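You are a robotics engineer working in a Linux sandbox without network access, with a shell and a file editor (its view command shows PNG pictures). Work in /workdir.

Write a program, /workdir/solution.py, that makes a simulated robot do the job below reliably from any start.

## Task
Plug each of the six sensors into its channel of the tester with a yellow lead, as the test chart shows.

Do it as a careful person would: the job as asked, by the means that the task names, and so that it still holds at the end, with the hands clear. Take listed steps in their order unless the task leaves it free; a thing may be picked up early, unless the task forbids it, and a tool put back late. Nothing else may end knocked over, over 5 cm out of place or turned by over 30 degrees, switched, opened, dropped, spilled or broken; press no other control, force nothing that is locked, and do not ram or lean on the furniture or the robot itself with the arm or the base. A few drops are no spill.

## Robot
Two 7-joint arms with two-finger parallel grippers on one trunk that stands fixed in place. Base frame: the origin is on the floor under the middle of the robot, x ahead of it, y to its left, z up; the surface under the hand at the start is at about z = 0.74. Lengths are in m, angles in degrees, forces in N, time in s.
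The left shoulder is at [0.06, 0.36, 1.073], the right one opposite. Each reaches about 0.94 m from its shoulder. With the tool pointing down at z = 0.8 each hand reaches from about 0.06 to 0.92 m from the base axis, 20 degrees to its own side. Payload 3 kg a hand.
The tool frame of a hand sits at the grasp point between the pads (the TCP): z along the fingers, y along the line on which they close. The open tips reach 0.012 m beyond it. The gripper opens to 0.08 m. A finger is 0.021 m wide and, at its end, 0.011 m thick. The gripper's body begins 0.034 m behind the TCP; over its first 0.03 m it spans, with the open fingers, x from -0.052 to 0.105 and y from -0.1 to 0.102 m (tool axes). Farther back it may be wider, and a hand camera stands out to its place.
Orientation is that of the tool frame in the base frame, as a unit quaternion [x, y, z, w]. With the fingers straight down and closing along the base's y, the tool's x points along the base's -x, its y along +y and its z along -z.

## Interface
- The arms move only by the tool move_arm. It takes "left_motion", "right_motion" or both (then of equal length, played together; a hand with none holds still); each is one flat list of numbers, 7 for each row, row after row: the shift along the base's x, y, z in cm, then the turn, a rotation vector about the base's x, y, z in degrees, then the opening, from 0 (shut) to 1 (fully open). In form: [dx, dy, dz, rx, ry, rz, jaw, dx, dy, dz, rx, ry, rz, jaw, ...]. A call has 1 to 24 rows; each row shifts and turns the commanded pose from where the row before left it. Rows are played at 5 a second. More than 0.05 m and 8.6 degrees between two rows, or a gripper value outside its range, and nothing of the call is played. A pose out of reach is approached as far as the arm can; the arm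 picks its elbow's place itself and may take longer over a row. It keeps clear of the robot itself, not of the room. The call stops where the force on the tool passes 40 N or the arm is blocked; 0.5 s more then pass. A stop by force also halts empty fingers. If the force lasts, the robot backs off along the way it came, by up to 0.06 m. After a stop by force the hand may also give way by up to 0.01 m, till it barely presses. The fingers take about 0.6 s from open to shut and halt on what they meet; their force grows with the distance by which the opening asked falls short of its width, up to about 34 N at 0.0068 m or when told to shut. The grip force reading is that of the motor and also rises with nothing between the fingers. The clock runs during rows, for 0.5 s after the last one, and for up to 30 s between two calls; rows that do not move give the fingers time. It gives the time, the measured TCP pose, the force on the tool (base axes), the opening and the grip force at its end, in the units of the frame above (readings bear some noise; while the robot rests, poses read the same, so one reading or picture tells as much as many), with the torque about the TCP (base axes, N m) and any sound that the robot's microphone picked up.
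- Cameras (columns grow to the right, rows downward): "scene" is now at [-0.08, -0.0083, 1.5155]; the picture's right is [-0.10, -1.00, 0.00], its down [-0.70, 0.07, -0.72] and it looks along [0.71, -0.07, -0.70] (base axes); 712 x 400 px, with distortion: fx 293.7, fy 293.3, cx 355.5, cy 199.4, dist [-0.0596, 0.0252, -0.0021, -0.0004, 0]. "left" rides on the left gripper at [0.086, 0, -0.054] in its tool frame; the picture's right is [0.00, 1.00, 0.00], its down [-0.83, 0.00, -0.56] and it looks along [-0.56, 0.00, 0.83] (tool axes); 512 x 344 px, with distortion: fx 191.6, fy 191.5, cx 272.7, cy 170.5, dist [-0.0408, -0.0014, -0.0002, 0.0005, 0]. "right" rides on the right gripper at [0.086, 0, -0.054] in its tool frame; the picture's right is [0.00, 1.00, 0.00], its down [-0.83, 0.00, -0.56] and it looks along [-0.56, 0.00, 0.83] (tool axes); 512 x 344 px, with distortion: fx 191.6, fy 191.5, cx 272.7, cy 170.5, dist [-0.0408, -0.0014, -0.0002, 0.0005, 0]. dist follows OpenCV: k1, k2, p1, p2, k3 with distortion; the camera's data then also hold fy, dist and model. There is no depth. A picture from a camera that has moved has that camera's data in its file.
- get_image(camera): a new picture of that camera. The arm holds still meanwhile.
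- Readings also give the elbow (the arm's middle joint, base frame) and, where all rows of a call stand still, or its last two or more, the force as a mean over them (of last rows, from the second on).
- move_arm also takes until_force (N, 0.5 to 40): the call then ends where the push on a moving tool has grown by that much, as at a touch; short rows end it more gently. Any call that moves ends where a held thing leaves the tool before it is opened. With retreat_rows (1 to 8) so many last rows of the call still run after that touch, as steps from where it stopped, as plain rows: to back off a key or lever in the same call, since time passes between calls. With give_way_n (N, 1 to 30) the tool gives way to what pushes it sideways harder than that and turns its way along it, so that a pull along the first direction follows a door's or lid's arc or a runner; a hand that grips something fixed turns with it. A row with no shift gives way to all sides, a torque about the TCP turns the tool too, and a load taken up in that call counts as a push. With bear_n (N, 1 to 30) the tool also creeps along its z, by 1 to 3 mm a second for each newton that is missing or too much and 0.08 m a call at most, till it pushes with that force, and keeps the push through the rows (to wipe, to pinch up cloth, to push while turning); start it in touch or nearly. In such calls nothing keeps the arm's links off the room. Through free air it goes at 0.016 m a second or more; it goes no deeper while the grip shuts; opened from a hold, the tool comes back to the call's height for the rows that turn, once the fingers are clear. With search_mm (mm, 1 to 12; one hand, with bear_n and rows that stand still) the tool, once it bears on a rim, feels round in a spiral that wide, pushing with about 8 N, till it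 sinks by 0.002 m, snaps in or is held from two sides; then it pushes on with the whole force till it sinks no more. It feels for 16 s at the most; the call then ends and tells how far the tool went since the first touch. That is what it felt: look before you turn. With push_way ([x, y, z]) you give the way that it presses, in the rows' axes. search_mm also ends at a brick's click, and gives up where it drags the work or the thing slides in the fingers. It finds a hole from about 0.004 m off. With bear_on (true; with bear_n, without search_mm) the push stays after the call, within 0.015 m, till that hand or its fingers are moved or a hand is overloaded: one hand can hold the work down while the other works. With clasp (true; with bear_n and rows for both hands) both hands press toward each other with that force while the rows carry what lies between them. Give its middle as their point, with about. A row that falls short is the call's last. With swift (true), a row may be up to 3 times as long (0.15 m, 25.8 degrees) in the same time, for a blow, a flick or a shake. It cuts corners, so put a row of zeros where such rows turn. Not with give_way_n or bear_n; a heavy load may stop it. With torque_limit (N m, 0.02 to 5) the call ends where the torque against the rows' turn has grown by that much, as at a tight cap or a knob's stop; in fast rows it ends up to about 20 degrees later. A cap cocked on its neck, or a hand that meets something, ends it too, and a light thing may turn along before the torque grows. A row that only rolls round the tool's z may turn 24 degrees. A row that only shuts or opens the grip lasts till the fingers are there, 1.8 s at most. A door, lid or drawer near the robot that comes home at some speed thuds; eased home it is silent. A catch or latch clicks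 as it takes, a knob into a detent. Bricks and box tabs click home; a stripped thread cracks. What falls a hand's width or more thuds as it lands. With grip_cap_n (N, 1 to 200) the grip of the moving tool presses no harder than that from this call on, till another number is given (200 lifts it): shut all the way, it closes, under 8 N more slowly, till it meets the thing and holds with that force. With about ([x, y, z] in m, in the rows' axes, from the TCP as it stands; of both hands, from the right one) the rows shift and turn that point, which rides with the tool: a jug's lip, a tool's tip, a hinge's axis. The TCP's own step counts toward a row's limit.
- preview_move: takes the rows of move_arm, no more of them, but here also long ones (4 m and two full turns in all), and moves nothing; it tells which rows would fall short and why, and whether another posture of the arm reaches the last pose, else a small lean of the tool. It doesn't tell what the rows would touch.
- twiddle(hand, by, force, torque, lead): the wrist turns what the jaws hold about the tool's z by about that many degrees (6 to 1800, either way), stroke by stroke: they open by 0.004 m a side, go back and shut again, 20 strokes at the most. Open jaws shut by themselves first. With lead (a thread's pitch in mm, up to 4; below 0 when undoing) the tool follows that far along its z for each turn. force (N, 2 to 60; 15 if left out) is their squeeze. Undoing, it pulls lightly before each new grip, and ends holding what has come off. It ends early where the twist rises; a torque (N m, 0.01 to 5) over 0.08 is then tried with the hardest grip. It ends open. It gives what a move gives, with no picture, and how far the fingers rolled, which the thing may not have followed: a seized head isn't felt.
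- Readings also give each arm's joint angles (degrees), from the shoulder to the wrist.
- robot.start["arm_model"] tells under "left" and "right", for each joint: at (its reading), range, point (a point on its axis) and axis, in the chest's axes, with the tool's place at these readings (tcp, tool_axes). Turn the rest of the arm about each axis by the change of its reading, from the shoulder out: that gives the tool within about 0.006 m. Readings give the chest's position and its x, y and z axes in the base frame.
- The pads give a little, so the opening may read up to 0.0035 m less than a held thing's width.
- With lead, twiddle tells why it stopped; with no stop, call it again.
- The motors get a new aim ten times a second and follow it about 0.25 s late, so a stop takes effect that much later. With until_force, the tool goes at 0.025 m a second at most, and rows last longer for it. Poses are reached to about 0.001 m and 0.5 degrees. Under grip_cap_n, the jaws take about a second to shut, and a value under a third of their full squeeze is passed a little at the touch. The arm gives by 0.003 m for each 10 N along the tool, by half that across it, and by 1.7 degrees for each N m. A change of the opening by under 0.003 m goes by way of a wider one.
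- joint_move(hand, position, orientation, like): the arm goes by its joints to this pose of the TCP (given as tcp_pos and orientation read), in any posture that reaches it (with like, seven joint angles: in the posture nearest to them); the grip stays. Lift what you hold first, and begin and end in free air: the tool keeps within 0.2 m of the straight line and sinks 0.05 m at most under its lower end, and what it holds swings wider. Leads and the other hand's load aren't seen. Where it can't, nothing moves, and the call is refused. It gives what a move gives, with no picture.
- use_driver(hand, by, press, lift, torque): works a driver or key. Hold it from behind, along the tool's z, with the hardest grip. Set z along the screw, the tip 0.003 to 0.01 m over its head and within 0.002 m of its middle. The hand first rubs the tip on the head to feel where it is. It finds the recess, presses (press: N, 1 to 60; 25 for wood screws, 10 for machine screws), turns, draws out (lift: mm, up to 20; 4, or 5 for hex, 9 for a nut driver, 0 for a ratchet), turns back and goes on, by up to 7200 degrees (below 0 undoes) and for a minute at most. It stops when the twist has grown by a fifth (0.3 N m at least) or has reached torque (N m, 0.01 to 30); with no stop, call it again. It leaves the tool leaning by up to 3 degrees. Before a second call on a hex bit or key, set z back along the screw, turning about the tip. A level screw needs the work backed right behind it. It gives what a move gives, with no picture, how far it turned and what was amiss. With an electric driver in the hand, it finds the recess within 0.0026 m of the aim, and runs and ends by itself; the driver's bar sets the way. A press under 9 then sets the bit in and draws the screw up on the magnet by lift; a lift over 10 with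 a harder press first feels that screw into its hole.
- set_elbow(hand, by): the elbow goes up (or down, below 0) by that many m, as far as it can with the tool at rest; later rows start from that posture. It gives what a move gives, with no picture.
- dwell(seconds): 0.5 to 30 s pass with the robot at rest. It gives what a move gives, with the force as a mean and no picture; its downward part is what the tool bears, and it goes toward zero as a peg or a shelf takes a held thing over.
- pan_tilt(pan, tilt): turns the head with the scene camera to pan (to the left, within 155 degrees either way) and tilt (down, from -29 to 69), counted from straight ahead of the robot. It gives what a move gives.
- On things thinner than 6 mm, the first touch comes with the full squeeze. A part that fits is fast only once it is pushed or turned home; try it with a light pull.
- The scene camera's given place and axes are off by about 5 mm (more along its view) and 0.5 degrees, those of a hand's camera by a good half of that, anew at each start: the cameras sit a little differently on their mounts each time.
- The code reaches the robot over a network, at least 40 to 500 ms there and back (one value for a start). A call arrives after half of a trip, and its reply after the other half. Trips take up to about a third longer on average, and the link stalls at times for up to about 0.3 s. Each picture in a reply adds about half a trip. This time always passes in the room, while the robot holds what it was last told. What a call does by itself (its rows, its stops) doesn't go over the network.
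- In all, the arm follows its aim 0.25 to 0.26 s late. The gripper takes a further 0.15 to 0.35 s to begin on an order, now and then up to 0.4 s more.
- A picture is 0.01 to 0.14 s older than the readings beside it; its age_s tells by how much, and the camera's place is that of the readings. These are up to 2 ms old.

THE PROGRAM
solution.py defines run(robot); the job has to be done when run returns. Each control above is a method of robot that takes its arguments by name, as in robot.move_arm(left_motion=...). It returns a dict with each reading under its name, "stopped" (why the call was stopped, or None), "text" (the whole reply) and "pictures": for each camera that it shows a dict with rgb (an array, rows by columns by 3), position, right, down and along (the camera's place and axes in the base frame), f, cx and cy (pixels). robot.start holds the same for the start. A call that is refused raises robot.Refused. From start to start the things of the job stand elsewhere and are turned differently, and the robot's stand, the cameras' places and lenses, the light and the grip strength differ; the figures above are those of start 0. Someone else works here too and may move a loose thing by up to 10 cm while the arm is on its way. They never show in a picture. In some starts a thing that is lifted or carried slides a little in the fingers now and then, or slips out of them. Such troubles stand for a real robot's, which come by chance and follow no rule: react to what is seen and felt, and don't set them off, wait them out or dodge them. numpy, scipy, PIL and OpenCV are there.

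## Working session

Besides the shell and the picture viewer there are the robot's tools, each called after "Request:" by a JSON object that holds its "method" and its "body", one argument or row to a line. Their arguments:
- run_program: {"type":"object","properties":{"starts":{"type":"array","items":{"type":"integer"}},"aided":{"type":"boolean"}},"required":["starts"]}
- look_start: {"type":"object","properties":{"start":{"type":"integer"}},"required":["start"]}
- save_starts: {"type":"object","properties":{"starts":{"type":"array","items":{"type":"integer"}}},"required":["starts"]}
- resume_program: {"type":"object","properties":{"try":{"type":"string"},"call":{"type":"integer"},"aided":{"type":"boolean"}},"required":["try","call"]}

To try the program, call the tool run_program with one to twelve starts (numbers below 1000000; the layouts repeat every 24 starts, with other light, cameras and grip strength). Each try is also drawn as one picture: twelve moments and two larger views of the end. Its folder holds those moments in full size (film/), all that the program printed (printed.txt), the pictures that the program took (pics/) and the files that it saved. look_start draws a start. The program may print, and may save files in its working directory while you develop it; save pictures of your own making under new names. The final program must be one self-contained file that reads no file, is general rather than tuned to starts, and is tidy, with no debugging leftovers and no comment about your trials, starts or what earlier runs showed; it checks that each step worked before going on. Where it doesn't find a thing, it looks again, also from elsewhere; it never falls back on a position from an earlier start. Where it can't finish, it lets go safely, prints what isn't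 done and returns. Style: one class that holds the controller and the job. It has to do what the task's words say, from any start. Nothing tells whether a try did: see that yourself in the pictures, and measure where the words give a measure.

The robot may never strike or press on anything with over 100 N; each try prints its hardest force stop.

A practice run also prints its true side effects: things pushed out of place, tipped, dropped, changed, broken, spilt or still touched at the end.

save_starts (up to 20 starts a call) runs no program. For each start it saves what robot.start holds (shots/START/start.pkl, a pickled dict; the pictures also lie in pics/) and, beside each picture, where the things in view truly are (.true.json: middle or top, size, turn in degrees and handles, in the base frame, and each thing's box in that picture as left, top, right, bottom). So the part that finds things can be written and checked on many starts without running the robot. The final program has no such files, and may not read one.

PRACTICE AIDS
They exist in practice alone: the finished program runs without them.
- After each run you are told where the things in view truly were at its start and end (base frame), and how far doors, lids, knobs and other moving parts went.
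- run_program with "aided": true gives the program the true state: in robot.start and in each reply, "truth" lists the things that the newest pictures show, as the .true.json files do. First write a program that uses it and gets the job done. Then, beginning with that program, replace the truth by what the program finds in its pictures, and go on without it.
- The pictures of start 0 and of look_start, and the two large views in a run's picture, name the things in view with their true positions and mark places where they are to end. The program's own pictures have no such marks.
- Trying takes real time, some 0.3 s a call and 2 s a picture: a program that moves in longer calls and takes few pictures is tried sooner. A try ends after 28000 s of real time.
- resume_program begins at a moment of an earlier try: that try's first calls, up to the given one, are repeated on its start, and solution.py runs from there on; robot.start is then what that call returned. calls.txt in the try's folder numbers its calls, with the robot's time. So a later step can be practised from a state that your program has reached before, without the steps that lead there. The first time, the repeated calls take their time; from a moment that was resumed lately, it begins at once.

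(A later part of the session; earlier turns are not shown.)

```bash
cd /workdir/dev; cat p/60_job.py
```

```text
    # ---- Steps

    @staticmethod
    def home(hand, yaw=90, tilt=14):
        return np.array([0.55, 0.35 * SIDE[hand], 1.1, yaw, tilt, 0])

    def park(self, hand):
        """Takes an empty hand back along its fingers, up and to its own side."""
        pose = self.pose(hand)
        if np.allclose(pose, self.home(hand), atol=(0.02, 0.02, 0.02, 3, 3, 3)):
            return
        if self.jaw[hand] < 0.25:
            self.set_jaw(hand, 0.023)
        if pose[4] > 45 and pose[2] < 1.0:
            back = -heading(SIDE[hand] * pose[3])
            self.move({hand: self.shifted(hand, 0.06 * back + 0.012 * Z)}, step=0.015)
            self.move({hand: self.shifted(hand, 0.06 * back + max(0.95 - pose[2], 0) * Z)}, step=0.03)
        elif pose[2] < 0.93:
            self.move({hand: self.shifted(hand, (-0.02, 0, 0.95 - pose[2]))}, step=0.03)
        if not self.move({hand: self.home(hand)}):
            orientation = Rotation.from_matrix(self.tool_axes(hand, self.home(hand))).as_quat()
            self.take_reply(self.robot.joint_move(hand=hand, position=self.home(hand)[:3].tolist(),
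                                                  orientation=orientation.tolist(), like=HOME_JOINTS))

    def survey(self):
        """Finds the sockets, reads the chart, and returns the pairs of sockets to wire."""
        self.go({hand: self.home(hand) for hand in HANDS})
        for x, y, z in ((0.56, 0.15, 1.02), (0.62, 0.2, 1.06), (0.5, 0.13, 1.08), (0.68, 0.13, 1.04)):
            self.go({hand: (x, y * SIDE[hand], z, 0, 50) for hand in HANDS})
            views = [self.look(hand) for hand in HANDS]
            self.sockets = next((found for found in map(self.find_sockets, views) if found is not None), None)
            if self.sockets is not None:
                break
        else:
            raise RuntimeError("the tester and the sensors weren't found")
        for view in views:
            self.learn_table(view)
        front = self.look_with_both(-0.135, 0.125, 0.9, 0, FRONT_TILT)
        charts = [self.look_with_both(0.045, 0.125, 0.98, 0, 78)]
        self.go({hand: self.home(hand) for hand in HANDS})
        views += front + self.look_with_both(0.005, 0.22, 1.0, 90, 14)
        self.go({hand: self.home(hand, 180, 0) for hand in HANDS})
        self.go({hand: np.r_[self.beside(hand, 0, 0.33, 1.0), 260, 45] for hand in HANDS})
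        sides = self.look_with_both(0.005, 0.26, 0.95, 270, SIDE_TILT)
        views += sides
        self.go({hand: self.home(hand, 180, 0) for hand in HANDS})
        for attempt in range(4):
            if self.adjust(views):
                for view in views + charts[-1]:
                    self.placed(view)
                chart, colours = self.read_chart(charts[-1]), self.read_sensors(views[:2] + front)
                numbers, fit = self.read_channels(sides + front)
                self.note("read", chart, colours, numbers, fit)
                if chart and fit > 0.4 and set(colours) == set(chart):
                    return [(numbers.index(chart[colour]), 6 + k) for k, colour in enumerate(colours)]
            self.go({hand: self.home(hand) for hand in HANDS})
            front = self.look_with_both(-0.12, 0.125 + 0.02 * attempt, 0.93 + 0.02 * attempt, 0, 55)
            charts.append(self.look_with_both(0.03 - 0.03 * attempt, 0.125 + 0.02 * attempt, 1.0, 0, 72))
            views += front
        raise RuntimeError("the chart and the sensors couldn't be read")

    def plug_pose(self, hand, socket, grip, above):
        """The pose that holds the pin's end so far above a socket."""
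        pose = np.r_[0, 0, 0, 270 if socket < 6 else 0, grip["tilt"], 0].astype(float)
        pose[:3] = self.sockets[socket] + above * Z - self.tool_axes(hand, pose) @ grip["tip"]
        return pose

    def plan_picks(self, hand, view, plugs, channel):
        """Ways to take these lying plugs, best first.

        The camera leans over the cable, so that the plug can be stood upright later. The nearest lead goes first,
        by its farther plug: held so, its slack falls between the sensors and the tester.
        """
        fingers, body = self.hand_points(PICK_OPENING)
        filled = np.maximum(*self.tones(view))
        tilts = []
        for tilt in (SIDE_TILT, 68, 78, 88):
            grip = {"tilt": tilt, "tip": (0.033 * X - 0.0105 * Z) @ self.tool_axes(hand, (0, 0, 0, 180, tilt - 90, 0))}
            pose = self.plug_pose(hand, channel, grip, -0.009)
            if not tilts or self.clearance(pose[:3] + body @ self.tool_axes(hand, pose).T).min() > 0.004:
                tilts.append(tilt)
        plans = []
        for plug in plugs:
            centre, pin = plug["centre"], plug["pin"]
            aside = np.cross(pin, Z) * np.sign(np.cross(pin, Z)[0])
            others = [other for other in plugs if other is not plug]
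            lying = [(o["centre"], np.column_stack([Z, np.cross(o["pin"], Z), o["pin"]]), (0.0065, 0.0065, 0.02)) for o in others]
            mates = [(np.linalg.norm(o["centre"] - centre - s * 0.047 * aside), s) for o in others for s in (-1, 1)]
            mates = [s for gap, s in mates if gap < 0.015]
            landing = grid(centre - 0.008 * pin, 0.012, 0.008, 0.002, pin, aside) + np.multiply.outer([[[-0.019]], [[0.019]]], aside)
            cost = (20 * centre[0] + (0 if -1 in mates else 1.6) + 12 * sample(view, filled, landing).mean() + 6 * max(0.85 - plug["score"], 0)
                    + 3 * sum(np.linalg.norm(centre - place) < 0.015 for place in self.missed))
            ways = []
            for tilt, skew, roll in itertools.product((*tilts, 110), (0, -10, 10, -20, 20), (0, -8, 8, -18, 18, -30, 30)):
                true = tilt in tilts and abs(roll) < 10
                yaw = wrap(SIDE[hand] * bearing(-pin) + skew - 118) + 118
                pose = np.r_[centre - 0.008 * pin + (0.0105 + 0.00016 * abs(roll)) * Z, yaw, tilt - 90, roll]
                ways.append((cost + 0.04 * abs(skew) + 0.02 * (tilt - SIDE_TILT) + 0.1 * abs(roll) + 8 * (not true), pose, true))
            for price, pose, true in sorted(ways, key=lambda way: way[0]):
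                axes = self.tool_axes(hand, pose)
                if -46 < pose[3] < 282 and self.stretch(hand, pose[:3], axes) < 0.712:
                    tips, rest = pose[:3] + fingers @ axes.T, pose[:3] + body @ axes.T
                    if self.clearance(tips).min() > 0.004 and self.clearance(rest, self.obstacles() + lying).min() > 0.005 and rest[:, 2].min() > TABLE + 0.005:
                        plans.append((price, plug, pose, true))
                        break
        return sorted(plans, key=lambda plan: plan[0])

    def pick(self, hand, channel):
        """Takes a lead off the table on this hand's side by one plug; tells whether there was one to take."""
        self.park(OTHER[hand])
        self.park(hand)
        self.jaw[hand] = 1.0
        for ahead, outward, height, tilt in ((0.005, 0.22, 1.0, 14), (0.06, 0.3, 1.03, 10), (-0.06, 0.1, 1.04, 14)):
            self.go({hand: np.r_[self.beside(hand, ahead, outward, height), 90, tilt]})
            view = self.look(hand)
            plugs = self.find_lying(view, self.beside(hand, 0.03, 0.27, TABLE), 0.27, 0.32)
            plans = self.plan_picks(hand, view, plugs, channel)
            self.note("plans", [(round(c, 1), p["centre"][:2], round(p["score"], 2), q[3:].round(), t) for c, p, q, t in plans], len(plugs))
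            for _, plug, pose, true in plans:
                if self.can_reach(hand, pose):
                    self.take_lying(hand, plug, pose, true)
                    return True
        return False

    def take_lying(self, hand, plug, pose, true):
        centre, pin = plug["centre"], plug["pin"]
        back = -self.tool_axes(hand, pose)[:, 2] * (1, 1, 0)
        self.missed.append(centre)
        self.jaw[hand] = PICK_OPENING / 0.08
        self.go({hand: pose + np.r_[0.03 * back + 0.13 * Z - 0.015 * X, 0, 0, 0]})
        self.go({hand: pose + np.r_[0.04 * Z, 0, 0, 0]}, step=0.025)
        seen = [p for p in self.find_lying(self.look(hand), centre, 0.012, 0.012, (0.029, 0.033)) if p["pin"] @ pin > 0.96]
        self.note("relook", [(p["centre"] - centre, p["score"]) for p in seen])
        if not seen:
            raise RuntimeError("the plug isn't where it was")
        shift = seen[0]["centre"] - centre
        shift *= 1 if np.linalg.norm(shift) > 0.006 else 0.7
        centre, pose = centre + shift, pose + np.r_[shift, 0, 0, 0]
        self.go({hand: pose + np.r_[0.012 * Z, 0, 0, 0]}, step=0.012)
        self.move({hand: pose}, step=0.005, until_force=6)
        self.note("down", (self.pose(hand) - pose).round(4), self.now[hand + "_force"])
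        if self.pose(hand)[2] > pose[2] + 0.004:
            raise RuntimeError("something is in the way of the fingers")
        if not self.shut_on_plug(hand, centre - PLUG_HALF * heading(SIDE[hand] * pose[3]), pose[4] + 90, true):
            self.set_jaw(hand, PICK_OPENING)
            raise RuntimeError("the fingers didn't get the plug")
        self.missed.clear()
        lifted = np.r_[pose[:3] + (min(0.78 - pose[0], 0), 0.05 * SIDE[hand], 0.2), pose[3], 0]
        self.go({hand: self.shifted(hand, 0.03 * Z)}, step=0.015)
        self.go({hand: lifted}, step=0.03)

    def hang_pose(self, hand, outward=0.18):
        """Where a hand holds a lead up; after a setback it shows the other plug turned differently."""
        extra = self.grip[hand]["tilt"] - SIDE_TILT
        return np.r_[0.66 - 0.0005 * extra, outward * SIDE[hand], 1.31 + 0.0007 * extra, 90 + 15 * (self.setbacks % 3), 0]

    def hang(self, hand):
        """Lifts the held lead till its other plug hangs free on this hand's side, and brings up the other hand."""
        other, side = OTHER[hand], SIDE[hand]
        self.route, self.upper = [], hand
        if np.linalg.norm(self.pose(hand)[:3] - self.hang_pose(hand)[:3]) > 0.03:
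            self.park(other)
            pose = self.pose(hand)
            if abs(pose[3] - 90) > 60:
                self.go({hand: (0.62, side * np.clip(side * pose[1], -0.15, 0.45), 1.27, *pose[3:5])}, step=0.025)
                self.go({hand: (0.62, 0.29 * side, 1.29, max(pose[3], 45), 0)}, step=0.03)
            self.go({hand: self.hang_pose(hand, 0.29), other: (0.53, -0.12 * side, 1.02, 0, FRONT_TILT)}, step=0.035, least=18)
        self.jaw[other] = 0.6
        self.go({hand: self.hang_pose(hand), other: (0.53, 0.2 * side, 0.98, 0, FRONT_TILT)}, least=18)

    def watch_hanging(self, hand, expected):
        """Waits till the hanging plug is still; returns a view of it and where that shows it."""
        for _ in range(14):
            self.take_reply(self.robot.dwell(seconds=2.5))
            views = [self.look(hand) for _ in range(3)]
            spots = [self.spot_hanging(view, expected) for view in views]
            if all(spot is None for spot in spots):
                return None
            if all(spot is not None for spot in spots) and np.ptp(spots, axis=0).max() < 0.005:
                return views[-1], spots[-1]
        return None

    def catch(self, hand, tilt):
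        """Takes the plug that hangs from the other hand, coming from the front."""
        holder = OTHER[hand]
        side = SIDE[holder]
        expected = np.r_[self.pose(holder)[:2], 0.94] + 0.07 * heading(side * self.pose(holder)[3])
        for place in ((0.53, 0.2, 0.98), (0.5, 0.25, 1.0), (0.5, 0.14, 0.96)):
            if np.linalg.norm(self.pose(hand)[:3] - np.multiply(place, (1, side, 1))) > 0.01:
                self.go({hand: (place[0], place[1] * side, place[2], 0, FRONT_TILT)})
            seen = self.watch_hanging(hand, expected)
            if seen:
                break
        else:
            raise RuntimeError("the hanging plug wasn't found")
        view, spot = seen
        self.go({hand: np.r_[spot + (-0.075, -0.09 * side, 0.005), 0, FRONT_TILT]})
        near = self.look(hand)
        centre, axes, fit = self.locate_hanging(near, view["place"], spot)
        self.note("hanging", centre, wrap(bearing(axes[:, 0]), 90), fit)
        if fit < 0.6:
            raise RuntimeError("the hanging plug can't be placed")
        yaw = np.clip(wrap(SIDE[hand] * bearing(axes[:, 0]) + 11.5, 90) - 11.5, -35, 12)
        approach = heading(SIDE[hand] * yaw)
        self.go({hand: np.r_[centre + 0.003 * Z - 0.055 * approach, yaw, tilt]})
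        centre, axes, fit = self.fit_plug([near, self.look(hand)], centre, axes, HANGING)
        self.note("hanging", centre, wrap(bearing(axes[:, 0]), 90), fit, axes[:, 2])
        if fit > 0.8:
            pose = np.r_[centre + 0.003 * Z - 0.005 * approach, yaw, tilt, 0]
            self.go({hand: pose}, step=0.015)
            if self.shut_on_plug(hand, centre - PLUG_HALF * Z, tilt):
                self.note_held(hand)
                return
        self.let_go(hand)
        raise RuntimeError("the hanging plug wasn't caught")

    def let_go(self, hand):
        self.set_jaw(hand, 0.048)
        self.go({hand: self.shifted(hand, -0.08 * heading(SIDE[hand] * self.pose(hand)[3]))}, step=0.025)

    def swap(self):
        """With a plug in each hand, lowers the upper hand and raises the lower one to its own side."""
        first, second = self.upper, OTHER[self.upper]
        side = SIDE[first]
        tilt, other_tilt = self.grip[first]["tilt"], self.grip[second]["tilt"]
        for a, b in (((0.64, 0.26 * side, 1.22, 45, 30), (0.6, 0.08 * side, 1.0, 0, other_tilt)),
                     ((0.6, 0.16 * side, 1.14, 0, min(tilt, 75)), (0.6, -0.12 * side, 1.14, 0, other_tilt)),
                     ((0.6, -0.06 * side, 1.0, 0, min(tilt, 75)), (0.64, -0.24 * side, 1.23, 45, 30)),
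                     ((0.63, -0.24 * side, 0.96, 0, min(tilt, 75)), self.hang_pose(second))):
            self.go({first: a, second: b}, step=0.03)
        self.upper = second

    def carry(self, channel, sensor):
        """Brings the upper hand's plug over the channel; the lower hand waits on the inner side, so the slack falls there."""
        top, low = self.upper, OTHER[self.upper]
        side, tilt = SIDE[top], self.grip[top]["tilt"]
        over = self.plug_pose(top, channel, self.grip[top], 0)
        wait = np.r_[self.sockets[sensor][0] - 0.03, self.sockets[channel][1] - 0.04 * side, self.sockets[sensor][2], 0, FRONT_TILT, 0]
        self.route = [{hand: self.pose(hand) for hand in HANDS}]
        for a, b in (((0.66, 0.26 * side, 1.27, 235, 0), (0.6, 0.22 * side, 0.96, 0, FRONT_TILT)),
                     ((0.66, 0.29 * side, 1.25, 270, tilt), (0.6, 0.22 * side, 0.96, 0, FRONT_TILT)),
                     ((0.74, 0.27 * side, 1.22, 270, tilt), (0.6, 0.22 * side, 1.02, 0, FRONT_TILT)),
                     (over + (-0.01, 0.03 * side, 0.235, 0, 0, 0), wait + (-0.01, 0, 0.2, 0, 0, 0)),
                     (over + (0, 0, 0.04, 0, 0, 0), wait + (0, 0, 0.11, 0, 0, 0))):
            self.route.append({top: a, low: b})
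            self.go(self.route[-1], step=0.04)

    def carry_back(self):
        while self.route:
            self.go(self.route[-1], step=0.03)
            self.route.pop()

    def plug_in(self, hand, socket):
        """Seats the held plug: brushes cables off the socket with the pin, feels for the hole and pushes till it snaps."""
        grip = self.grip[hand]
        pose = self.plug_pose(hand, socket, grip, 0)
        way = heading(SIDE[hand] * pose[3])
        across = np.cross(Z, way)

        def at(along, above, aside=0.0):
            return pose + np.r_[along * way + aside * across + above * Z, 0, 0, 0]

        self.note_held(hand)
        if socket >= 6:
            self.go({hand: at(-0.05, 0.075)}, step=0.03)
            self.go({hand: at(-0.05, 0.005)}, step=0.02)
        for attempt, (miss, sweep) in enumerate(((0, 0), (0, 0), (0.005, 1), (-0.005, -1), (0.009, 0), (-0.009, 0))):
            height = 0.002 if attempt else 0.004
            if socket >= 6 or attempt:
                brush = ((0, 0.016 * sweep), (0, -0.012 * sweep)) if sweep else ((-0.018, 0), (0.012, 0))
                for along, aside in brush:
                    self.move({hand: at(miss + along, height, aside)}, step=0.008, until_force=8)
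            else:
                self.go({hand: at(0, 0.012)}, step=0.015)
            self.move({hand: at(miss, height)}, step=0.006)
            self.settle(hand, at(miss, height))
            snaps = self.heard.count("snap")
            self.hold_still(hand, 3, bear_n=16, search_mm=6, push_way=[0, 0, -1])
            if self.heard.count("snap") == snaps and self.pose(hand)[2] < pose[2] - 0.002:
                self.hold_still(hand, 6, bear_n=24, push_way=[0, 0, -1])
            self.note("insert", hand, socket, attempt, self.heard.count("snap") - snaps, ((self.pose(hand) - pose)[:3] * 1000).round(1))
            if self.heard.count("snap") > snaps and np.linalg.norm((self.pose(hand) - pose)[:2]) < 0.02:
                self.seated[socket] = hand, self.pose(hand), grip
                self.set_jaw(hand, 0.023)
                self.park(hand)
                return
            self.move({hand: np.r_[self.pose(hand)[:2], at(0, 0.02)[2:]]}, step=0.01)
            self.go({hand: at(0 if sweep else -0.018, 0.012)}, step=0.01)
        grip["true"] = False
        self.go({hand: at(0, 0.07)}, step=0.02)
        raise RuntimeError("a plug doesn't go in")

    def unplug(self, socket):
        """Takes hold of a seated plug as it was held before and pulls it out."""
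        hand, pose, grip = self.seated[socket]
        back = -heading(SIDE[hand] * pose[3])
        other = OTHER[hand]
        if self.grip[other]:
            self.go({other: self.route[-1][other]}, step=0.02)
        else:
            self.park(other)
        self.park(hand)
        self.jaw[hand] = 0.026 / 0.08
        if socket < 6:
            self.go({hand: self.home(hand, *pose[3:5])})
        self.go({hand: pose + np.r_[0.12 * back + 0.13 * Z, 0, 0, 0]})
        self.go({hand: pose + np.r_[0.05 * back + 0.012 * Z, 0, 0, 0]}, step=0.025)
        self.move({hand: pose}, step=0.008, until_force=10)
        self.settle(hand, pose)
        if not self.shut_on_plug(hand, self.sockets[socket] - 0.009 * Z, grip["tilt"]):
            raise RuntimeError("a seated plug can't be gripped")
        pops = self.heard.count("pop")
        for _ in range(3):
            if self.move({hand: pose + (0, 0, 0.03, 0, 0, 0)}, step=0.004):
                break
        else:
            self.set_jaw(hand, 0.023)
            raise RuntimeError("a seated plug doesn't come out")
        del self.seated[socket]
        if self.heard.count("pop") > pops:
            self.heard.remove("pop")

    # ---- Job

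    def advance(self, channel, sensor):
        """Does the next step of one connection, from whatever state the lead is in."""
        top = "left" if channel < 3 else "right"
        low = OTHER[top]
        holders = [hand for hand in HANDS if self.grip[hand]]
        plugged = [socket for socket in (channel, sensor) if socket in self.seated]
        self.note("== advance", channel, sensor, holders, plugged, self.upper, self.grip)
        if plugged == [channel] and holders == [low] and self.grip[low]["true"]:
            self.plug_in(low, sensor)
        elif plugged:
            self.unplug(plugged[0])
        elif not holders:
            if not self.pick(top, channel) and not self.pick(low, channel):
                raise RuntimeError("no lead lies within reach")
        elif len(holders) == 1:
            self.hang(holders[0])
            self.catch(OTHER[holders[0]], FRONT_TILT if holders[0] == top else SIDE_TILT)
        elif self.route:
            self.carry_back()
        elif not self.grip[OTHER[self.upper]]["true"]:
            self.let_go(OTHER[self.upper])
        elif self.upper != top or not self.grip[top]["true"]:
            self.swap()
        else:
            self.carry(channel, sensor)
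            self.plug_in(top, channel)

    def connect(self, channel, sensor):
        self.setbacks = 0
        while not (channel in self.seated and sensor in self.seated):
            try:
                self.advance(channel, sensor)
            except RuntimeError as trouble:
                self.note("!! setback", trouble)
                self.setbacks += 1
                if self.setbacks > 9:
                    raise
        self.route = []

    def check_sockets(self):
        """Looks at the sockets from both sides and forgets the plugs that have come out."""
        views = self.look_with_both(-0.12, 0.14, 1.0, 0, 55)
        self.go({hand: self.home(hand) for hand in HANDS})
        for socket in list(self.seated):
            bare = any(self.sight_socket(view, socket, 0.003) is not None for view in views)
            plug = max(self.plug_score(view, self.sockets[[socket]] + 0.0155 * Z, -Z, (0.027, 0.03))[0] for view in views)
            self.note("check", socket, bare, plug)
            if bare and plug < 0.4:
                del self.seated[socket]
        self.heard.clear()

    def next_pair(self, pairs):
        """The innermost open connection that a hand can still get at from the tester's side."""
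        for channel, sensor in sorted(pairs, key=lambda pair: (abs(pair[0] - 2.5), -pair[0])):
            outer = range(channel) if channel < 3 else range(channel + 1, 6)
            if not {channel, sensor} <= set(self.seated) and not set(outer) & set(self.seated):
                return channel, sensor
        return None

    def leave(self):
        """Lays down what the hands hold and takes them clear."""
        if all(self.grip.values()):
            self.carry_back()
            self.let_go(OTHER[self.upper])
        for hand in sorted(HANDS, key=lambda hand: bool(self.grip[hand])):
            if self.grip[hand]:
                if self.route:
                    self.go({hand: np.r_[0.6, self.pose(hand)[1], 0.9, 0, FRONT_TILT]}, step=0.02)
                    place = np.r_[0.6, self.pose(hand)[1], TABLE + 0.05, 0, FRONT_TILT]
                else:
                    self.go({hand: self.hang_pose(hand, 0.29)}, step=0.03)
                    place = np.r_[self.beside(hand, 0, 0.27, TABLE + 0.02), 90, -20]
                self.move({hand: place}, step=0.02, until_force=8)
                self.set_jaw(hand, 0.03)
            self.park(hand)

    def run(self):
        pairs = []
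        try:
            pairs = self.survey()
            for _ in range(9):
                pair = self.next_pair(pairs)
                if not pair:
                    break
                self.connect(*pair)
                if "pop" in self.heard or not self.next_pair(pairs):
                    self.check_sockets()
        except (RuntimeError, self.robot.Refused) as trouble:
            print(f"Stopped: {trouble}")
            for _ in range(3):
                try:
                    self.leave()
                    break
                except (RuntimeError, self.robot.Refused) as further:
                    print(f"While clearing the hands: {further}")
        left = [sensor - 5 for channel, sensor in pairs if not {channel, sensor} <= set(self.seated)]
        if left or not pairs:
            print("Not connected, counted from the left: sensors", *(left or range(1, 7)))
        else:
            print("All six sensors are connected.")


def run(robot):
    Wiring(robot).run()
```

```bash
cd /workdir/dev; cat p/08_debug.py p/10_view.py p/20_sockets.py p/40_plugs.py p/50_room.py
```

```text
    def note(self, *a):
        if not hasattr(self, "logf"):
            self.logf = open("log.txt", "w"); self.npic = 0; self.ncall = 0
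            np.set_printoptions(precision=4, suppress=True, linewidth=200, legacy="1.25")
        print("%6.1f" % self.now["time"], *a, file=self.logf, flush=True)
        if str(a[0]).startswith("!!"): print("%.0f" % self.now["time"], *a)

    def note_reply(self, reply):
        extra = [l for l in reply["text"].split("\n") if not l.startswith(("left_", "right_", "time", "chest", "head", "left joints", "right joints", "stops so far"))]
        if extra and not reply.get("pictures"): self.note("  >>", " | ".join(extra)[:330])

    def note_look(self, camera, reply):
        import pickle
        self.note("  pic", getattr(self, "npic", 0), camera, [(t["centre"], t["yaw"], t["tilt"]) for t in reply.get("truth") or [] if t["name"] == "test plug" and t["centre"][2] > 0.85])
        pickle.dump((reply["pictures"][camera], {k: v for k, v in self.now.items() if k not in ("pictures", "truth")}, reply.get("truth"), dict(self.seat), dict(self.table_colour), self.sockets), open("p%03d.pkl" % self.npic, "wb"))
        self.npic += 1
        self.truth = reply.get("truth")

    def note_held(self, hand):
        if not self.robot.start.get("truth"): return
        self.look(hand)
        pose = self.pose(hand); R = self.tool_axes(hand, pose); g = self.grip[hand]
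        up = np.array([np.sin(np.radians(g["tilt"])), 0, -np.cos(np.radians(g["tilt"]))])
        mine = pose[:3] + R @ (g["tip"] + 0.025 * up)
        t = min([t for t in self.truth if t["name"] == "test plug"], key=lambda t: np.linalg.norm(t["centre"] - mine), default=None)
        if t: self.note("HELD", hand, "true-mine", ((t["centre"] - mine) * 1000).round(1), "tilt", t["tilt"], "yaw", t["yaw"])

    # ---- Pictures

    def placed(self, view):
        """Sets a view's place and axes from its given ones and the camera's fitted seat (mm, degrees)."""
        seat = self.seat.get(view["camera"], np.zeros(6))
        given = np.column_stack([view["right"], view["down"], view["along"]])
        view["place"] = view["position"] + given @ seat[:3] / 1000
        view["axes"] = given @ turn(seat[3:], 1)
        return view

    def make_view(self, camera, picture):
        return self.placed({**picture, "camera": camera, "rgb": np.float32(picture["rgb"])})

    def look(self, camera):
        reply = self.robot.get_image(camera=camera)
        self.note_look(camera, reply)
        self.take_reply(reply)
        return self.make_view(camera, reply["pictures"][camera])

    def look_with_both(self, ahead, outward, height, yaw, tilt):
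        self.go({hand: np.r_[self.beside(hand, ahead, outward, height), yaw, tilt] for hand in HANDS})
        return [self.look(hand) for hand in HANDS]

    # ---- Sockets

    @staticmethod
    def socket_template(kind, step):
        reach, hole, rim = (0.016, 0.0033, 0.012) if kind == "channel" else (0.0065, 0.0038, 1.0)
        radius = np.linalg.norm(grid([0, 0, 0], reach, reach, step), axis=-1)
        return cv2.GaussianBlur(np.float32((radius > hole) & (radius < rim)), None, 0.0012 / step)

    def socket_score(self, view, kind, points, step):
        patch = sample(view, view["rgb"], points)
        return match(patch.mean(-1) if kind == "channel" else patch.max(-1), self.socket_template(kind, step)), patch

    def find_sockets(self, view):
        """The tester's six rings and the row of sensors before them, each from left to right."""
        step = 0.0015
        points = grid([0.72, 0, TABLE + SOCKET_HEIGHT], 0.27, 0.36, step)
        score, patch = self.socket_score(view, "channel", points, step)
        rings = np.array([points[at] for at in peaks(score, 15, 0.7)[:12]]).reshape(-1, 3)
        steps = np.arange(6)[:, None] / 5
        rows = [a + steps * (b - a) for a in rings for b in rings
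                if a[1] > b[1] and abs(np.linalg.norm(b - a) / (5 * PITCH) - 1) < 0.1]
        rows = [row for row in rows if np.linalg.norm(row[:, None] - rings, axis=-1).min(1).max() < 0.004]
        if not rows:
            return None
        channels = rows[0]
        along = unit(channels[5] - channels[0])
        front = np.cross(along, Z)
        score, patch = self.socket_score(view, "sensor", grid(channels.mean(0) + 0.14 * front, 0.09, 0.18, step, front, along), step)
        score = ndimage.maximum_filter(score, 3) + 3 * ndimage.uniform_filter(np.ptp(patch, axis=-1), 9) / patch.mean()
        pitch = np.linalg.norm(channels[5] - channels[0]) / 5 / step
        comb = sum(ndimage.shift(score, (0, -(k - 2.5) * pitch), order=1) for k in range(6))
        row, column = np.unravel_index(comb.argmax(), comb.shape)
        shift = (0.05 + row * step) * front + (column * step - 0.18) * along
        return np.vstack([channels, channels + shift]) if comb.max() > 6 else None

    def sight_socket(self, view, index, reach):
        """The pixel at which a view shows this socket, if it does so clearly."""
        kind = "channel" if index < 6 else "sensor"
        sight = self.sockets[index] - view["place"]
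        if np.linalg.norm(sight) > 0.48 or unit(sight)[2] > -0.55:
            return None
        step = 0.0004
        points = grid(self.sockets[index], 0.016 + reach, 0.016 + reach, step)
        score, _ = self.socket_score(view, kind, points, step)
        score[np.linalg.norm(points - self.sockets[index], axis=-1) > reach] = 0
        if score.max() < 0.88:
            return None
        weight = np.maximum(score - 0.95 * score.max(), 0)
        return to_pixels(view, np.tensordot(weight, points, 2) / weight.sum())

    def adjust(self, views):
        """Fits the sockets and the seats of both hand cameras to all views together."""
        for reach in (0.008, 0.003):
            sights = [(view, {k: self.sight_socket(view, k, reach) for k in range(12)}) for view in views]
            sights = [(view, {k: pixel for k, pixel in seen.items() if pixel is not None}) for view, seen in sights]
            sights = [(view, list(seen), np.array(list(seen.values()))) for view, seen in sights if seen]
            guess = self.sockets

            def misfit(x):
                self.seat = dict(zip(HANDS, x[:12].reshape(2, 6)))
                self.sockets = guess + x[12:].reshape(12, 3) / 1000
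                errors = [(to_pixels(self.placed(view), self.sockets[seen]) - pixels).ravel() / 0.25 for view, seen, pixels in sights]
                bends = [np.diff(row, 2, axis=0).ravel() / 0.0004 for row in (self.sockets[:6], self.sockets[6:])]
                return np.concatenate(errors + bends + [x[:12] / np.tile([1.7, 1.7, 5, 0.2, 0.2, 0.25], 2), x[12:] / 20])

            start = np.r_[self.seat["left"], self.seat["right"], np.zeros(36)]
            errors = misfit(least_squares(misfit, start, loss="soft_l1", f_scale=2).x)
        counts = np.bincount([k for _, seen, _ in sights for k in seen], minlength=12)
        self.note("adjust", counts, np.median(np.abs(errors)), np.abs(errors).max(), self.seat, self.sockets[[0, 5, 6, 11]])
        return min(counts[:6].sum(), counts[6:].sum()) >= 14 and np.median(np.abs(errors)) < 1.5

    def read_sensors(self, views):
        """The colours of the sensors, from left to right."""
        rim = 0.0072 * np.array([heading(a) for a in range(0, 360, 20)])
        colours = []
        for view in views:
            white = np.median(sample(view, view["rgb"], self.sockets[:6, None] + rim), (0, 1))
            colours.append(np.median(sample(view, view["rgb"], self.sockets[6:, None] + rim), 1) / white)
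        return [colour_name(rgb) for rgb in np.median(colours, 0)]

    # ---- Plugs

    def learn_table(self, view):
        points = grid(self.beside(view["camera"], 0, 0.28, TABLE), 0.1, 0.1, 0.005)
        self.table_colour[view["camera"]] = np.median(sample(view, view["rgb"], points), (0, 1))

    def tones(self, view):
        """Two images from 0 to 1: how black and how yellow a view is, next to the table."""
        if "black" not in view:
            rgb = cv2.GaussianBlur(view["rgb"], None, 0.5) / np.float32(self.table_colour[view["camera"]])
            red, green, blue = rgb.transpose(2, 0, 1)
            level = rgb.max(-1)
            around = np.clip(cv2.medianBlur(np.uint8(np.clip(level * 100, 0, 255)), 71) / np.float32(100), 0.7, 1.15)
            view["black"] = np.clip((0.75 - level / around) / 0.3, 0, 1)
            yellow = (np.minimum(red, 1.3 * green) - blue) / (red + 0.15)
            view["yellow"] = np.clip((yellow - 0.5 * cv2.morphologyEx(yellow, cv2.MORPH_OPEN, np.ones((21, 21))) - 0.1) / 0.45, 0, 1)
        return view["black"], view["yellow"]

    def plug_score(self, view, centres, pins, cable):
        """How well plugs with these centres and pin directions explain a view; cable lists where the lead must show."""
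        black, yellow = self.tones(view)
        centres, pins = np.broadcast_arrays(centres, pins)
        sides = unit(np.cross(pins, centres - view["place"]))

        def mean(image, alongs, asides):
            return np.mean([sample(view, image, centres + a * pins + b * sides) for a in alongs for b in asides], 0)

        body = mean(black, (-0.011, -0.001, 0.008), (-0.004, 0.004)) * 0.75 + mean(black, (-0.019,), (0,)) * 0.25
        around = mean(black, (-0.008, 0.006), (-0.014, 0.014)) + mean(black, (0.024, 0.03), (-0.005, 0.005))
        return np.minimum(body - 0.6 * around, 1.2 * mean(yellow, -np.array(cable), (0,)))

    def plug_misfit(self, view, pixels, centre, axes):
        """What is left of the black and the yellow at these pixels once the plug is drawn over them."""
        def outline(corners):
            hull = cv2.convexHull(np.float32(to_pixels(view, centre + corners @ axes.T)))[:, 0]
            edges = np.roll(hull, -1, 0) - hull
            normals = edges[:, ::-1] * [1, -1] / (np.linalg.norm(edges, axis=1)[:, None] + 1e-9)
            return 0.5 - 0.5 * np.tanh((pixels @ normals.T - (hull * normals).sum(1)).max(1) / 0.8)

        body, boot, cable = outline(BODY), outline(BOOT), outline(CABLE)
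        black, yellow = (image[pixels[:, 1], pixels[:, 0]] for image in self.tones(view))
        dark = np.maximum(body, boot) * (1 - cable)
        return np.r_[black - dark, yellow - cable], np.r_[dark, cable]

    def fit_plug(self, views, centre, axes, freedom):
        """Refines a plug's centre and axes (z along the pin); freedom gives the leeway in mm and degrees of the base frame."""
        def pose(x):
            return centre + x[:3] / 1000, turn(x[3:], 1) @ axes

        freedom = np.asarray(freedom, float)
        patches = []
        for view in views:
            mask = np.zeros(view["rgb"].shape[:2], np.uint8)
            ends = to_pixels(view, centre + np.outer([-0.032, 0.008], axes[:, 2])).round().astype(int)
            width = 0.03 * view["f"] / ((centre - view["place"]) @ view["axes"][:, 2])
            cv2.line(mask, *map(tuple, ends.tolist()), 1, int(np.clip(width, 5, 80)))
            patches.append(np.argwhere(mask)[:, ::-1])
        x = np.zeros(6)

        def misfit(x):
            return np.concatenate([self.plug_misfit(v, p, *pose(x))[0] for v, p in zip(views, patches)] + [x / freedom])

        def slopes(x):
            return np.column_stack([(misfit(x + step) - misfit(x - step)) / (2 * step.sum()) for step in np.diag([0.2] * 3 + [1.0] * 3)])

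        x = least_squares(misfit, x, slopes, max_nfev=15, xtol=1e-3, ftol=1e-4).x
        fits = []
        for view, pixels in zip(views, patches):
            left, drawn = self.plug_misfit(view, pixels, *pose(x))
            fits.append(1 - (np.abs(left) * drawn).sum() / drawn.sum() if drawn.sum() > 20 else 0.0)
        return (*pose(x), min(fits))

    def find_lying(self, view, middle, half_x, half_y, cable=(0.029, 0.034, 0.039, 0.044)):
        """The plugs that lie on the table in this area: centre, pin direction and fit."""
        points = grid([middle[0], middle[1], TABLE + BODY_HALF], half_x, half_y, 0.0015)
        black = cv2.blur(sample(view, self.tones(view)[0], points), (5, 5))
        centres = points[(black > 0.55) & (self.clearance(points) > 0.004)]
        if not len(centres):
            return []
        around = sample(view, view["rgb"], centres[:, None] + 0.02 * np.array([heading(a) for a in range(0, 360, 20)]))
        around = around / self.table_colour[view["camera"]]
        centres = centres[((np.ptp(around, axis=-1) < 0.22 * around.max(-1)) & (around.max(-1) > 0.62)).mean(1) > 0.35]
        if not len(centres):
            return []
        pins = np.array([heading(a) for a in range(0, 360, 5)])
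        score = self.plug_score(view, centres[:, None], pins, cable)
        best, plugs = score.max(1), []
        while best.max() > 0.55:
            k = best.argmax()
            pin = pins[score[k].argmax()]
            centre, axes, fit = self.fit_plug([view], centres[k], np.column_stack([Z, np.cross(pin, Z), pin]), LYING)
            if fit > 0.6 and all(np.linalg.norm(centre - plug["centre"]) > 0.011 for plug in plugs):
                plugs.append({"centre": centre, "pin": axes[:, 2], "score": best[k]})
            offsets = centres - centres[k]
            best[(np.abs(offsets @ pin) < 0.026) & (np.abs(np.cross(offsets, pin)[:, 2]) < 0.01)] = 0
        return plugs

    def spot_hanging(self, view, expected):
        """Where a view shows a plug that hangs near this place, taken to be at that height."""
        points = grid(expected, 0.13, 0.13, 0.002).reshape(-1, 3)
        points = points[sample(view, self.tones(view)[0], points) > 0.6]
        if not len(points):
            return None
        pins = unit([(a, b, -1) for a in (-0.25, 0, 0.25) for b in np.linspace(-0.3, 0.3, 9)])
        score = self.plug_score(view, points[:, None], pins, (0.03, 0.037, 0.044, 0.052, 0.06)).max(1)
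        score -= 1.5 * np.linalg.norm(points - expected, axis=1)
        self.note("spot", score.max(), points[score.argmax()])
        return points[score.argmax()] if score.max() > 0.45 else None

    def locate_hanging(self, view, start, spot):
        """Centre, axes and fit of a hanging plug that was seen from start in the direction of spot."""
        line = spot + np.arange(-0.06, 0.06, 0.001)[:, None] * unit(spot - start)
        centre = line[ndimage.uniform_filter1d(self.plug_score(view, line, -Z, (0.029, 0.034, 0.039)), 5).argmax()]
        centre = self.fit_plug([view], centre, FLIP, HANGING)[0]
        return max((self.fit_plug([view], centre, turn(Z, roll) @ FLIP, HANGING) for roll in (-22, 22)), key=lambda fit: fit[2])

    # ---- Room

    def beside(self, hand, ahead, outward, height):
        """A point given from the middle between tester and sensors, outward to this hand's side."""
        middle = self.sockets.mean(0)
        return np.array([middle[0] + ahead, middle[1] + SIDE[hand] * outward, height])

    def obstacles(self):
        """Boxes (middle, axes, half sizes) around the tester, the sensors, the seated plugs and the chart."""
        along = unit(self.sockets[5] - self.sockets[0])
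        axes = np.column_stack([np.cross(Z, along), -along, Z])
        boxes = [(self.sockets[:6].mean(0) + axes @ (0.022, 0, -0.031), axes, (0.051, 0.148, 0.031)),
                 (self.sockets[6:].mean(0) - 0.031 * Z, axes, (0.013, 0.133, 0.031)),
                 (self.sockets[6:].mean(0) - 0.054 * Z, axes, (0.024, 0.152, 0.008)), self.board]
        return boxes + [(self.sockets[k] + 0.025 * Z, axes, (0.008, 0.008, 0.025)) for k in self.seated]

    def clearance(self, points, boxes=None):
        gaps = [np.linalg.norm(np.maximum(np.abs((points - middle) @ axes) - half, 0), axis=-1)
                for middle, axes, half in boxes or self.obstacles()]
        return np.min(gaps, 0)

    @staticmethod
    def hand_points(opening):
        """Points on the fingers and on the rest of a hand, in its tool frame."""
        fingers = [(x, s * (opening / 2 + y), z) for x in (-0.0105, 0.0105) for s in (-1, 1)
                   for y, z in ((0, 0.012), (0.009, 0.012), (0.014, -0.008), (0.026, -0.03))]
        body = [(x, y, z) for x in (-0.032, 0, 0.032) for y in np.linspace(-0.1, 0.1, 15) for z in (-0.034, -0.065, -0.1)]
        body += [(x, y, z) for x, z, half in ((-0.052, -0.045, 0.04), (0.098, -0.048, 0.015), (0.105, -0.07, 0.015)) for y in (-half, 0, half)]
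        body += [(*(0.055 * heading(a)[:2]), z) for a in range(0, 360, 30) for z in (-0.12, -0.17, -0.22)]
        return np.array(fingers), np.array(body)

    @staticmethod
    def stretch(hand, point, axes):
        """How far the wrist is from the shoulder with the tool at this pose."""
        arm = point - 0.207 * axes[:, 2] - (0.06, 0.36 * SIDE[hand], 1.073)
        along = arm @ axes[:, 2]
        return np.hypot(along, np.linalg.norm(arm - along * axes[:, 2]) - 0.088)
```

```bash
cd /workdir/dev; cat p/30_chart.py; cat off.py cases.py t10.py t8.py crop.py mq.py build.py; ls ../runs | tail -30
```

```text
    # ---- Chart

    @staticmethod
    def swatch_pixels(view):
        """Middles of the small, square, strongly coloured patches in a view, by colour."""
        rgb = cv2.GaussianBlur(view["rgb"], None, 0.7)
        grey = rgb[rgb.mean(-1) > np.median(rgb.mean(-1))]
        rgb = rgb / np.median(grey, 0)
        labels, count = ndimage.label(np.ptp(rgb, axis=-1) > 0.42 * rgb.max(-1))
        found = []
        for k in 1 + np.nonzero(np.bincount(labels.ravel())[1:] > 100)[0]:
            pixels = np.float32(np.argwhere(labels == k)[:, ::-1])
            sides = np.add(cv2.minAreaRect(pixels)[1], 1)
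            if len(pixels) > 0.75 * sides.prod() and sides.max() < min(2 * sides.min(), 60):
                found.append((colour_name(np.median(rgb[labels == k], 0)), pixels.mean(0)))
        return found

    @staticmethod
    def triangulate(sights):
        """The point nearest to the rays of (view, pixel) pairs, and how far they miss it."""
        across = [np.eye(3) - np.outer(ray, ray) for ray in (to_rays(view, pixel)[0] for view, pixel in sights)]
        point = np.linalg.solve(sum(across), sum(m @ view["place"] for m, (view, _) in zip(across, sights)))
        return point, max(np.linalg.norm(m @ (point - view["place"])) for m, (view, _) in zip(across, sights))

    @staticmethod
    def read_digits(glyphs):
        """The digits 1 to 6, each used once, that fit six ink pictures best, and the worst fit."""
        def boxed(ink):
            x, y, width, height = cv2.boundingRect(np.uint8(ink > 0.5 * ink.max()))
            ink = cv2.resize(np.float32(ink[y:y + height, x:x + width]), (20, 30), interpolation=cv2.INTER_AREA)
            ink = cv2.GaussianBlur(ink, None, 1.2).ravel()
            return unit(ink - ink.mean())

        models = [[boxed(cv2.putText(np.zeros((120, 120), np.uint8), str(digit), (15, 100), font, 3.5, 255, weight))
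                   for font in (cv2.FONT_HERSHEY_SIMPLEX, cv2.FONT_HERSHEY_DUPLEX, cv2.FONT_HERSHEY_COMPLEX) for weight in (12, 18)]
                  for digit in range(1, 7)]
        fit = np.einsum("gp,dmp->gdm", [boxed(glyph) for glyph in glyphs], models).max(-1)
        rows, digits = linear_sum_assignment(-fit)
        return (digits + 1).tolist(), fit[rows, digits].min()

    def read_channels(self, views):
        """The numbers printed behind the tester's sockets, from left to right."""
        along = unit(self.sockets[5] - self.sockets[0])
        front = np.cross(along, Z)
        glyphs = []
        for socket in self.sockets[:6]:
            view = min(views, key=lambda v: np.linalg.norm(v["place"] - socket))
            patch = sample(view, view["rgb"], grid(socket - 0.036 * front, 0.019, 0.018, 0.0005, front, along)).mean(-1)
            glyphs.append(np.maximum(patch - np.median(patch), 0))
        return self.read_digits(glyphs)

    def read_chart(self, views):
        """The channel for each colour, from two views; also notes where the board stands."""
        spots = {}
        for name, first in self.swatch_pixels(views[0]):
            for other, second in self.swatch_pixels(views[1]):
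                point, miss = self.triangulate([(views[0], first), (views[1], second)])
                if name == other and miss < 0.002 and point[2] > TABLE:
                    spots[name] = point
        if len(spots) < len(HUES):
            return None
        column = np.array(sorted(spots.values(), key=lambda point: -point[2]))
        down = unit(column[-1] - column[0])
        pitch = np.median(np.linalg.norm(np.diff(column, axis=0), axis=1))
        step = pitch / 48

        def agreement(right):
            points = grid(column.mean(0) + 4 * pitch * right, 2.5 * pitch, 4.8 * pitch, 4 * step, down, right)
            faces = [sample(view, view["rgb"], points).mean(-1) for view in views]
            a, b = (cv2.GaussianBlur(face, None, 0.8) - cv2.GaussianBlur(face, None, 3) for face in faces)
            return (a * b).sum()

        level = unit(np.cross(Z, down)) if abs(down[2]) < 0.995 else -Y
        right = max((turn(down, a) @ level for a in np.arange(-8, 8.1, 0.5)), key=agreement)
        slots = {name: round((point - column[0]) @ down / pitch) for name, point in spots.items()}
        readings = []
        for first in range(max(slots.values()) - 5, 1):
            rows = range(first, first + 6)
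            glyphs = []
            for row in rows:
                points = grid(column[0] + pitch * (row * down + 8.33 * right), 0.48 * pitch, 0.45 * pitch, step, down, right)
                patch = np.mean([sample(view, view["rgb"], points).mean(-1) for view in views], 0)
                glyphs.append(np.maximum(np.percentile(patch, 70) - patch, 1e-6))
            digits, fit = self.read_digits(glyphs)
            names = {row: "white" for row in rows} | {row: name for name, row in slots.items()}
            readings.append((fit, {names[row]: digit for row, digit in zip(rows, digits)}, first))
        fit, chart, first = max(readings, key=lambda reading: reading[0], default=(0, {}, 0))
        if fit < 0.4 or len(chart) < 6:
            return None
        middle = column[0] + pitch * ((first + 2.2) * down + 4 * right)
        self.board = middle, np.column_stack([down, right, np.cross(down, right)]), np.array([3.9 * pitch, 5.1 * pitch, 0.004])
        return chart

import sys,glob,pickle,cv2,json,numpy as np,time,os,types
sys.path.insert(0,'/workdir/dev')
from mont import mont
np.set_printoptions(precision=4, suppress=True, linewidth=170, legacy='1.25')
src=''.join(open(p).read() for p in sorted(glob.glob('/workdir/dev/p/*.py')))
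open('/tmp/offsrc.py','w').write(src)
exec(compile(src,'/tmp/offsrc.py','exec'),globals())
def new(verbose=False):
    j=Wiring(types.SimpleNamespace(start={'time':0})); j.note=print if verbose else (lambda *a:None); return j
def loadv(j,f,hand=None):
    d=pickle.load(open(f,'rb')); p,l=d[:2]
    if len(d)>3: j.seat,j.table_colour,j.sockets=d[3:6]
    if hand is None: hand=min(('left','right'),key=lambda h:np.linalg.norm(np.array(l[h+'_tcp_pos'])-p['position']))
    v=j.make_view(hand,p); v['truth']=d[2] if len(d)>2 else None; v['last']=l; j.now=l
    return v
RUNS=sorted(glob.glob('/workdir/runs/01[67]_*'))
from off import *
import re
def hang_cases(pattern):
    out=[]
    for d in sorted(glob.glob('/workdir/runs/'+pattern)):
        L=open(d+'/log.txt').read().split('\n'); last=None; pics=[]; n=0
        for l in L:
            m=re.search(r'pic (\d+) (\w+)',l)
            if m: pics.append((int(m[1]),m[2]))
            if ' hanging [' in l:
                n+=1
                if l.rstrip().endswith(']'): out.append((d,pics[-3:]))
    return out
def low(v):
    T=[t for t in v['truth'] if t['name']=='test plug' and 0.88<t['centre'][2]<1.1]
    return min(T,key=lambda t:t['centre'][2],default=None)
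from cases import *
C=hang_cases(sys.argv[1]); seen=set(); E=[]
for d,pics in C:
    j=new(); V=[loadv(j,f'{d}/p{n:03d}.pkl',h) for n,h in pics]
    if any(low(v) is None for v in V): continue
    t=low(V[-1]); key=(d,tuple(np.round(t['centre'],2)),round(t['yaw']/4),np.linalg.norm(np.subtract(low(V[0])['centre'],t['centre']))>0.002)
    if key in seen: continue
    seen.add(key); t0=time.time()
    spot=j.spot_hanging(V[0],np.array(low(V[0])['centre'])+[0.01,0.01,0.014])
    c,a,f=j.locate_hanging(V[1],V[0]['place'],spot)
    def rep(c,a,f): return np.r_[(c-t['centre'])*1000,wrap(bearing(a[:,0])-t['yaw'],90),f]
    r1=rep(c,a,f)
    c,a,f=j.fit_plug(V[1:],c,a,HANGING); r3=rep(c,a,f)
    E.append([r1,r3]); print(d[-4:],pics[0][0],*[str(r.round(1)[:4])+' %.2f'%r[4] for r in E[-1]],round(time.time()-t0,1))
E=np.array(E); print(E.mean(0).round(2)); print(E.std(0).round(2)); print(np.abs(E).max(0).round(1),E[:,:,4].min(0))
from off import *
def draw(v,poses,size=80,k=6):
    c=to_pixels(v,poses[0][0])
    im=cv2.getRectSubPix(v['rgb'],(size,size),tuple(map(float,c)))
    im=cv2.resize(np.clip(im,0,255).astype(np.uint8),None,fx=k,fy=k,interpolation=cv2.INTER_CUBIC)[:,:,::-1].copy()
    for (ce,ax),col in zip(poses,((0,255,0),(0,0,255))):
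        for s,e,h in ((-0.014,0.012,0.0065),(-0.024,-0.014,0.0033)):
            P=np.array([(a*h,b*h,z) for a in(-1,1) for b in(-1,1) for z in(s,e)])
            px=(to_pixels(v,ce+P@ax.T)-c+(size-1)/2+0.5)*k-0.5
            cv2.polylines(im,[cv2.convexHull(np.int32(px*16))],True,col,1,cv2.LINE_AA,4)
    return im
if __name__=='__main__':
    ims=[]
    for ns in ((40,41,42),(95,96,97)):
        j=new(); V=[loadv(j,f'/workdir/runs/019_start2018/p{n:03d}.pkl') for n in ns]
        t=min([t for t in V[-1]['truth'] if t['name']=='test plug' and t['centre'][2]>0.83],key=lambda t:t['centre'][2]); print(t)
        tp=np.array(t['centre']),turn(Z,t['yaw'])@FLIP
        c,a,f=j.fit_plug(V,*tp,HANGING); print((c-tp[0])*1000,wrap(bearing(a[:,0]),90),a[:,2],f)
        ims+=[draw(v,[tp,(c,a)],k=5) for v in V]
    mont(ims,3,'/workdir/v/a.png',1)
from off import *
def crop(f,hand=None,size=60,k=5,gain=1.0,at=None):
    j=new(); v=loadv(j,f,hand)
    T=[t for t in v['truth'] or [] if t['name']=='test plug' and t['centre'][2]>0.83]
    t=min(T,key=lambda t:np.linalg.norm(t['centre']-v['place']),default=None)
    c=to_pixels(v,t['centre'] if at is None else at)
    im=cv2.getRectSubPix(v['rgb'],(size,size),tuple(map(float,c)))
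    im=cv2.resize(np.clip(im*gain,0,255).astype(np.uint8),None,fx=k,fy=k,interpolation=cv2.INTER_CUBIC)[:,:,::-1].copy()
    cv2.putText(im,f[-8:-4]+(' %s %s'%(t['yaw'],t['tilt']) if t else ''),(3,14),0,0.5,(0,0,255),1)
    return im
if __name__=='__main__':
    d=glob.glob('/workdir/runs/'+sys.argv[1])[0]
    mont([crop(f'{d}/p{int(n):03d}.pkl',size=int(sys.argv[2]),k=int(sys.argv[3])) for n in sys.argv[5:]],int(sys.argv[4]),'/workdir/v/a.png',1)
import sys,pickle,cv2,glob
sys.path.insert(0,'dev')
from mont import mont
ims=[]
for r in sys.argv[1].split(','):
  d=glob.glob('runs/%s'%r)[0]
  for n in sys.argv[4:]:
    im=pickle.load(open(f'{d}/{n}.pkl','rb'))[0]['rgb'][:,:,::-1].copy(); cv2.putText(im,r+' '+n,(3,14),0,0.5,(0,0,255),1); ims.append(im)
mont(ims,int(sys.argv[2]),'v/a.png',float(sys.argv[3]))
import sys,re,glob
final='final' in sys.argv
parts=sorted(glob.glob('/workdir/dev/p/*.py'))
src=''.join(open(p).read() for p in parts if not(final and 'debug' in p))
if final: src=re.sub(r'(?m)^\s*self\.note\w*\(.*\n','',src)
compile(src,'solution.py','exec')
open('/workdir/solution.py','w').write(src); print(len(src.split('\n')),'lines')
017_start1029
017_start1030
017_start1031
018_start2016
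018_start2017
018_start2018
019_start2016
019_start2018
019_start2020
019_start2021
020_start2017
020_start2018
020_start2019
020_start2020
020_start2021
020_start2022
020_start2023
020_start2024
021_start2025
021_start2026
021_start2027
021_start2028
021_start2029
021_start2030
021_start2031
021_start2032
021_start2033
021_start2041
021_start2044
021_start2047
```

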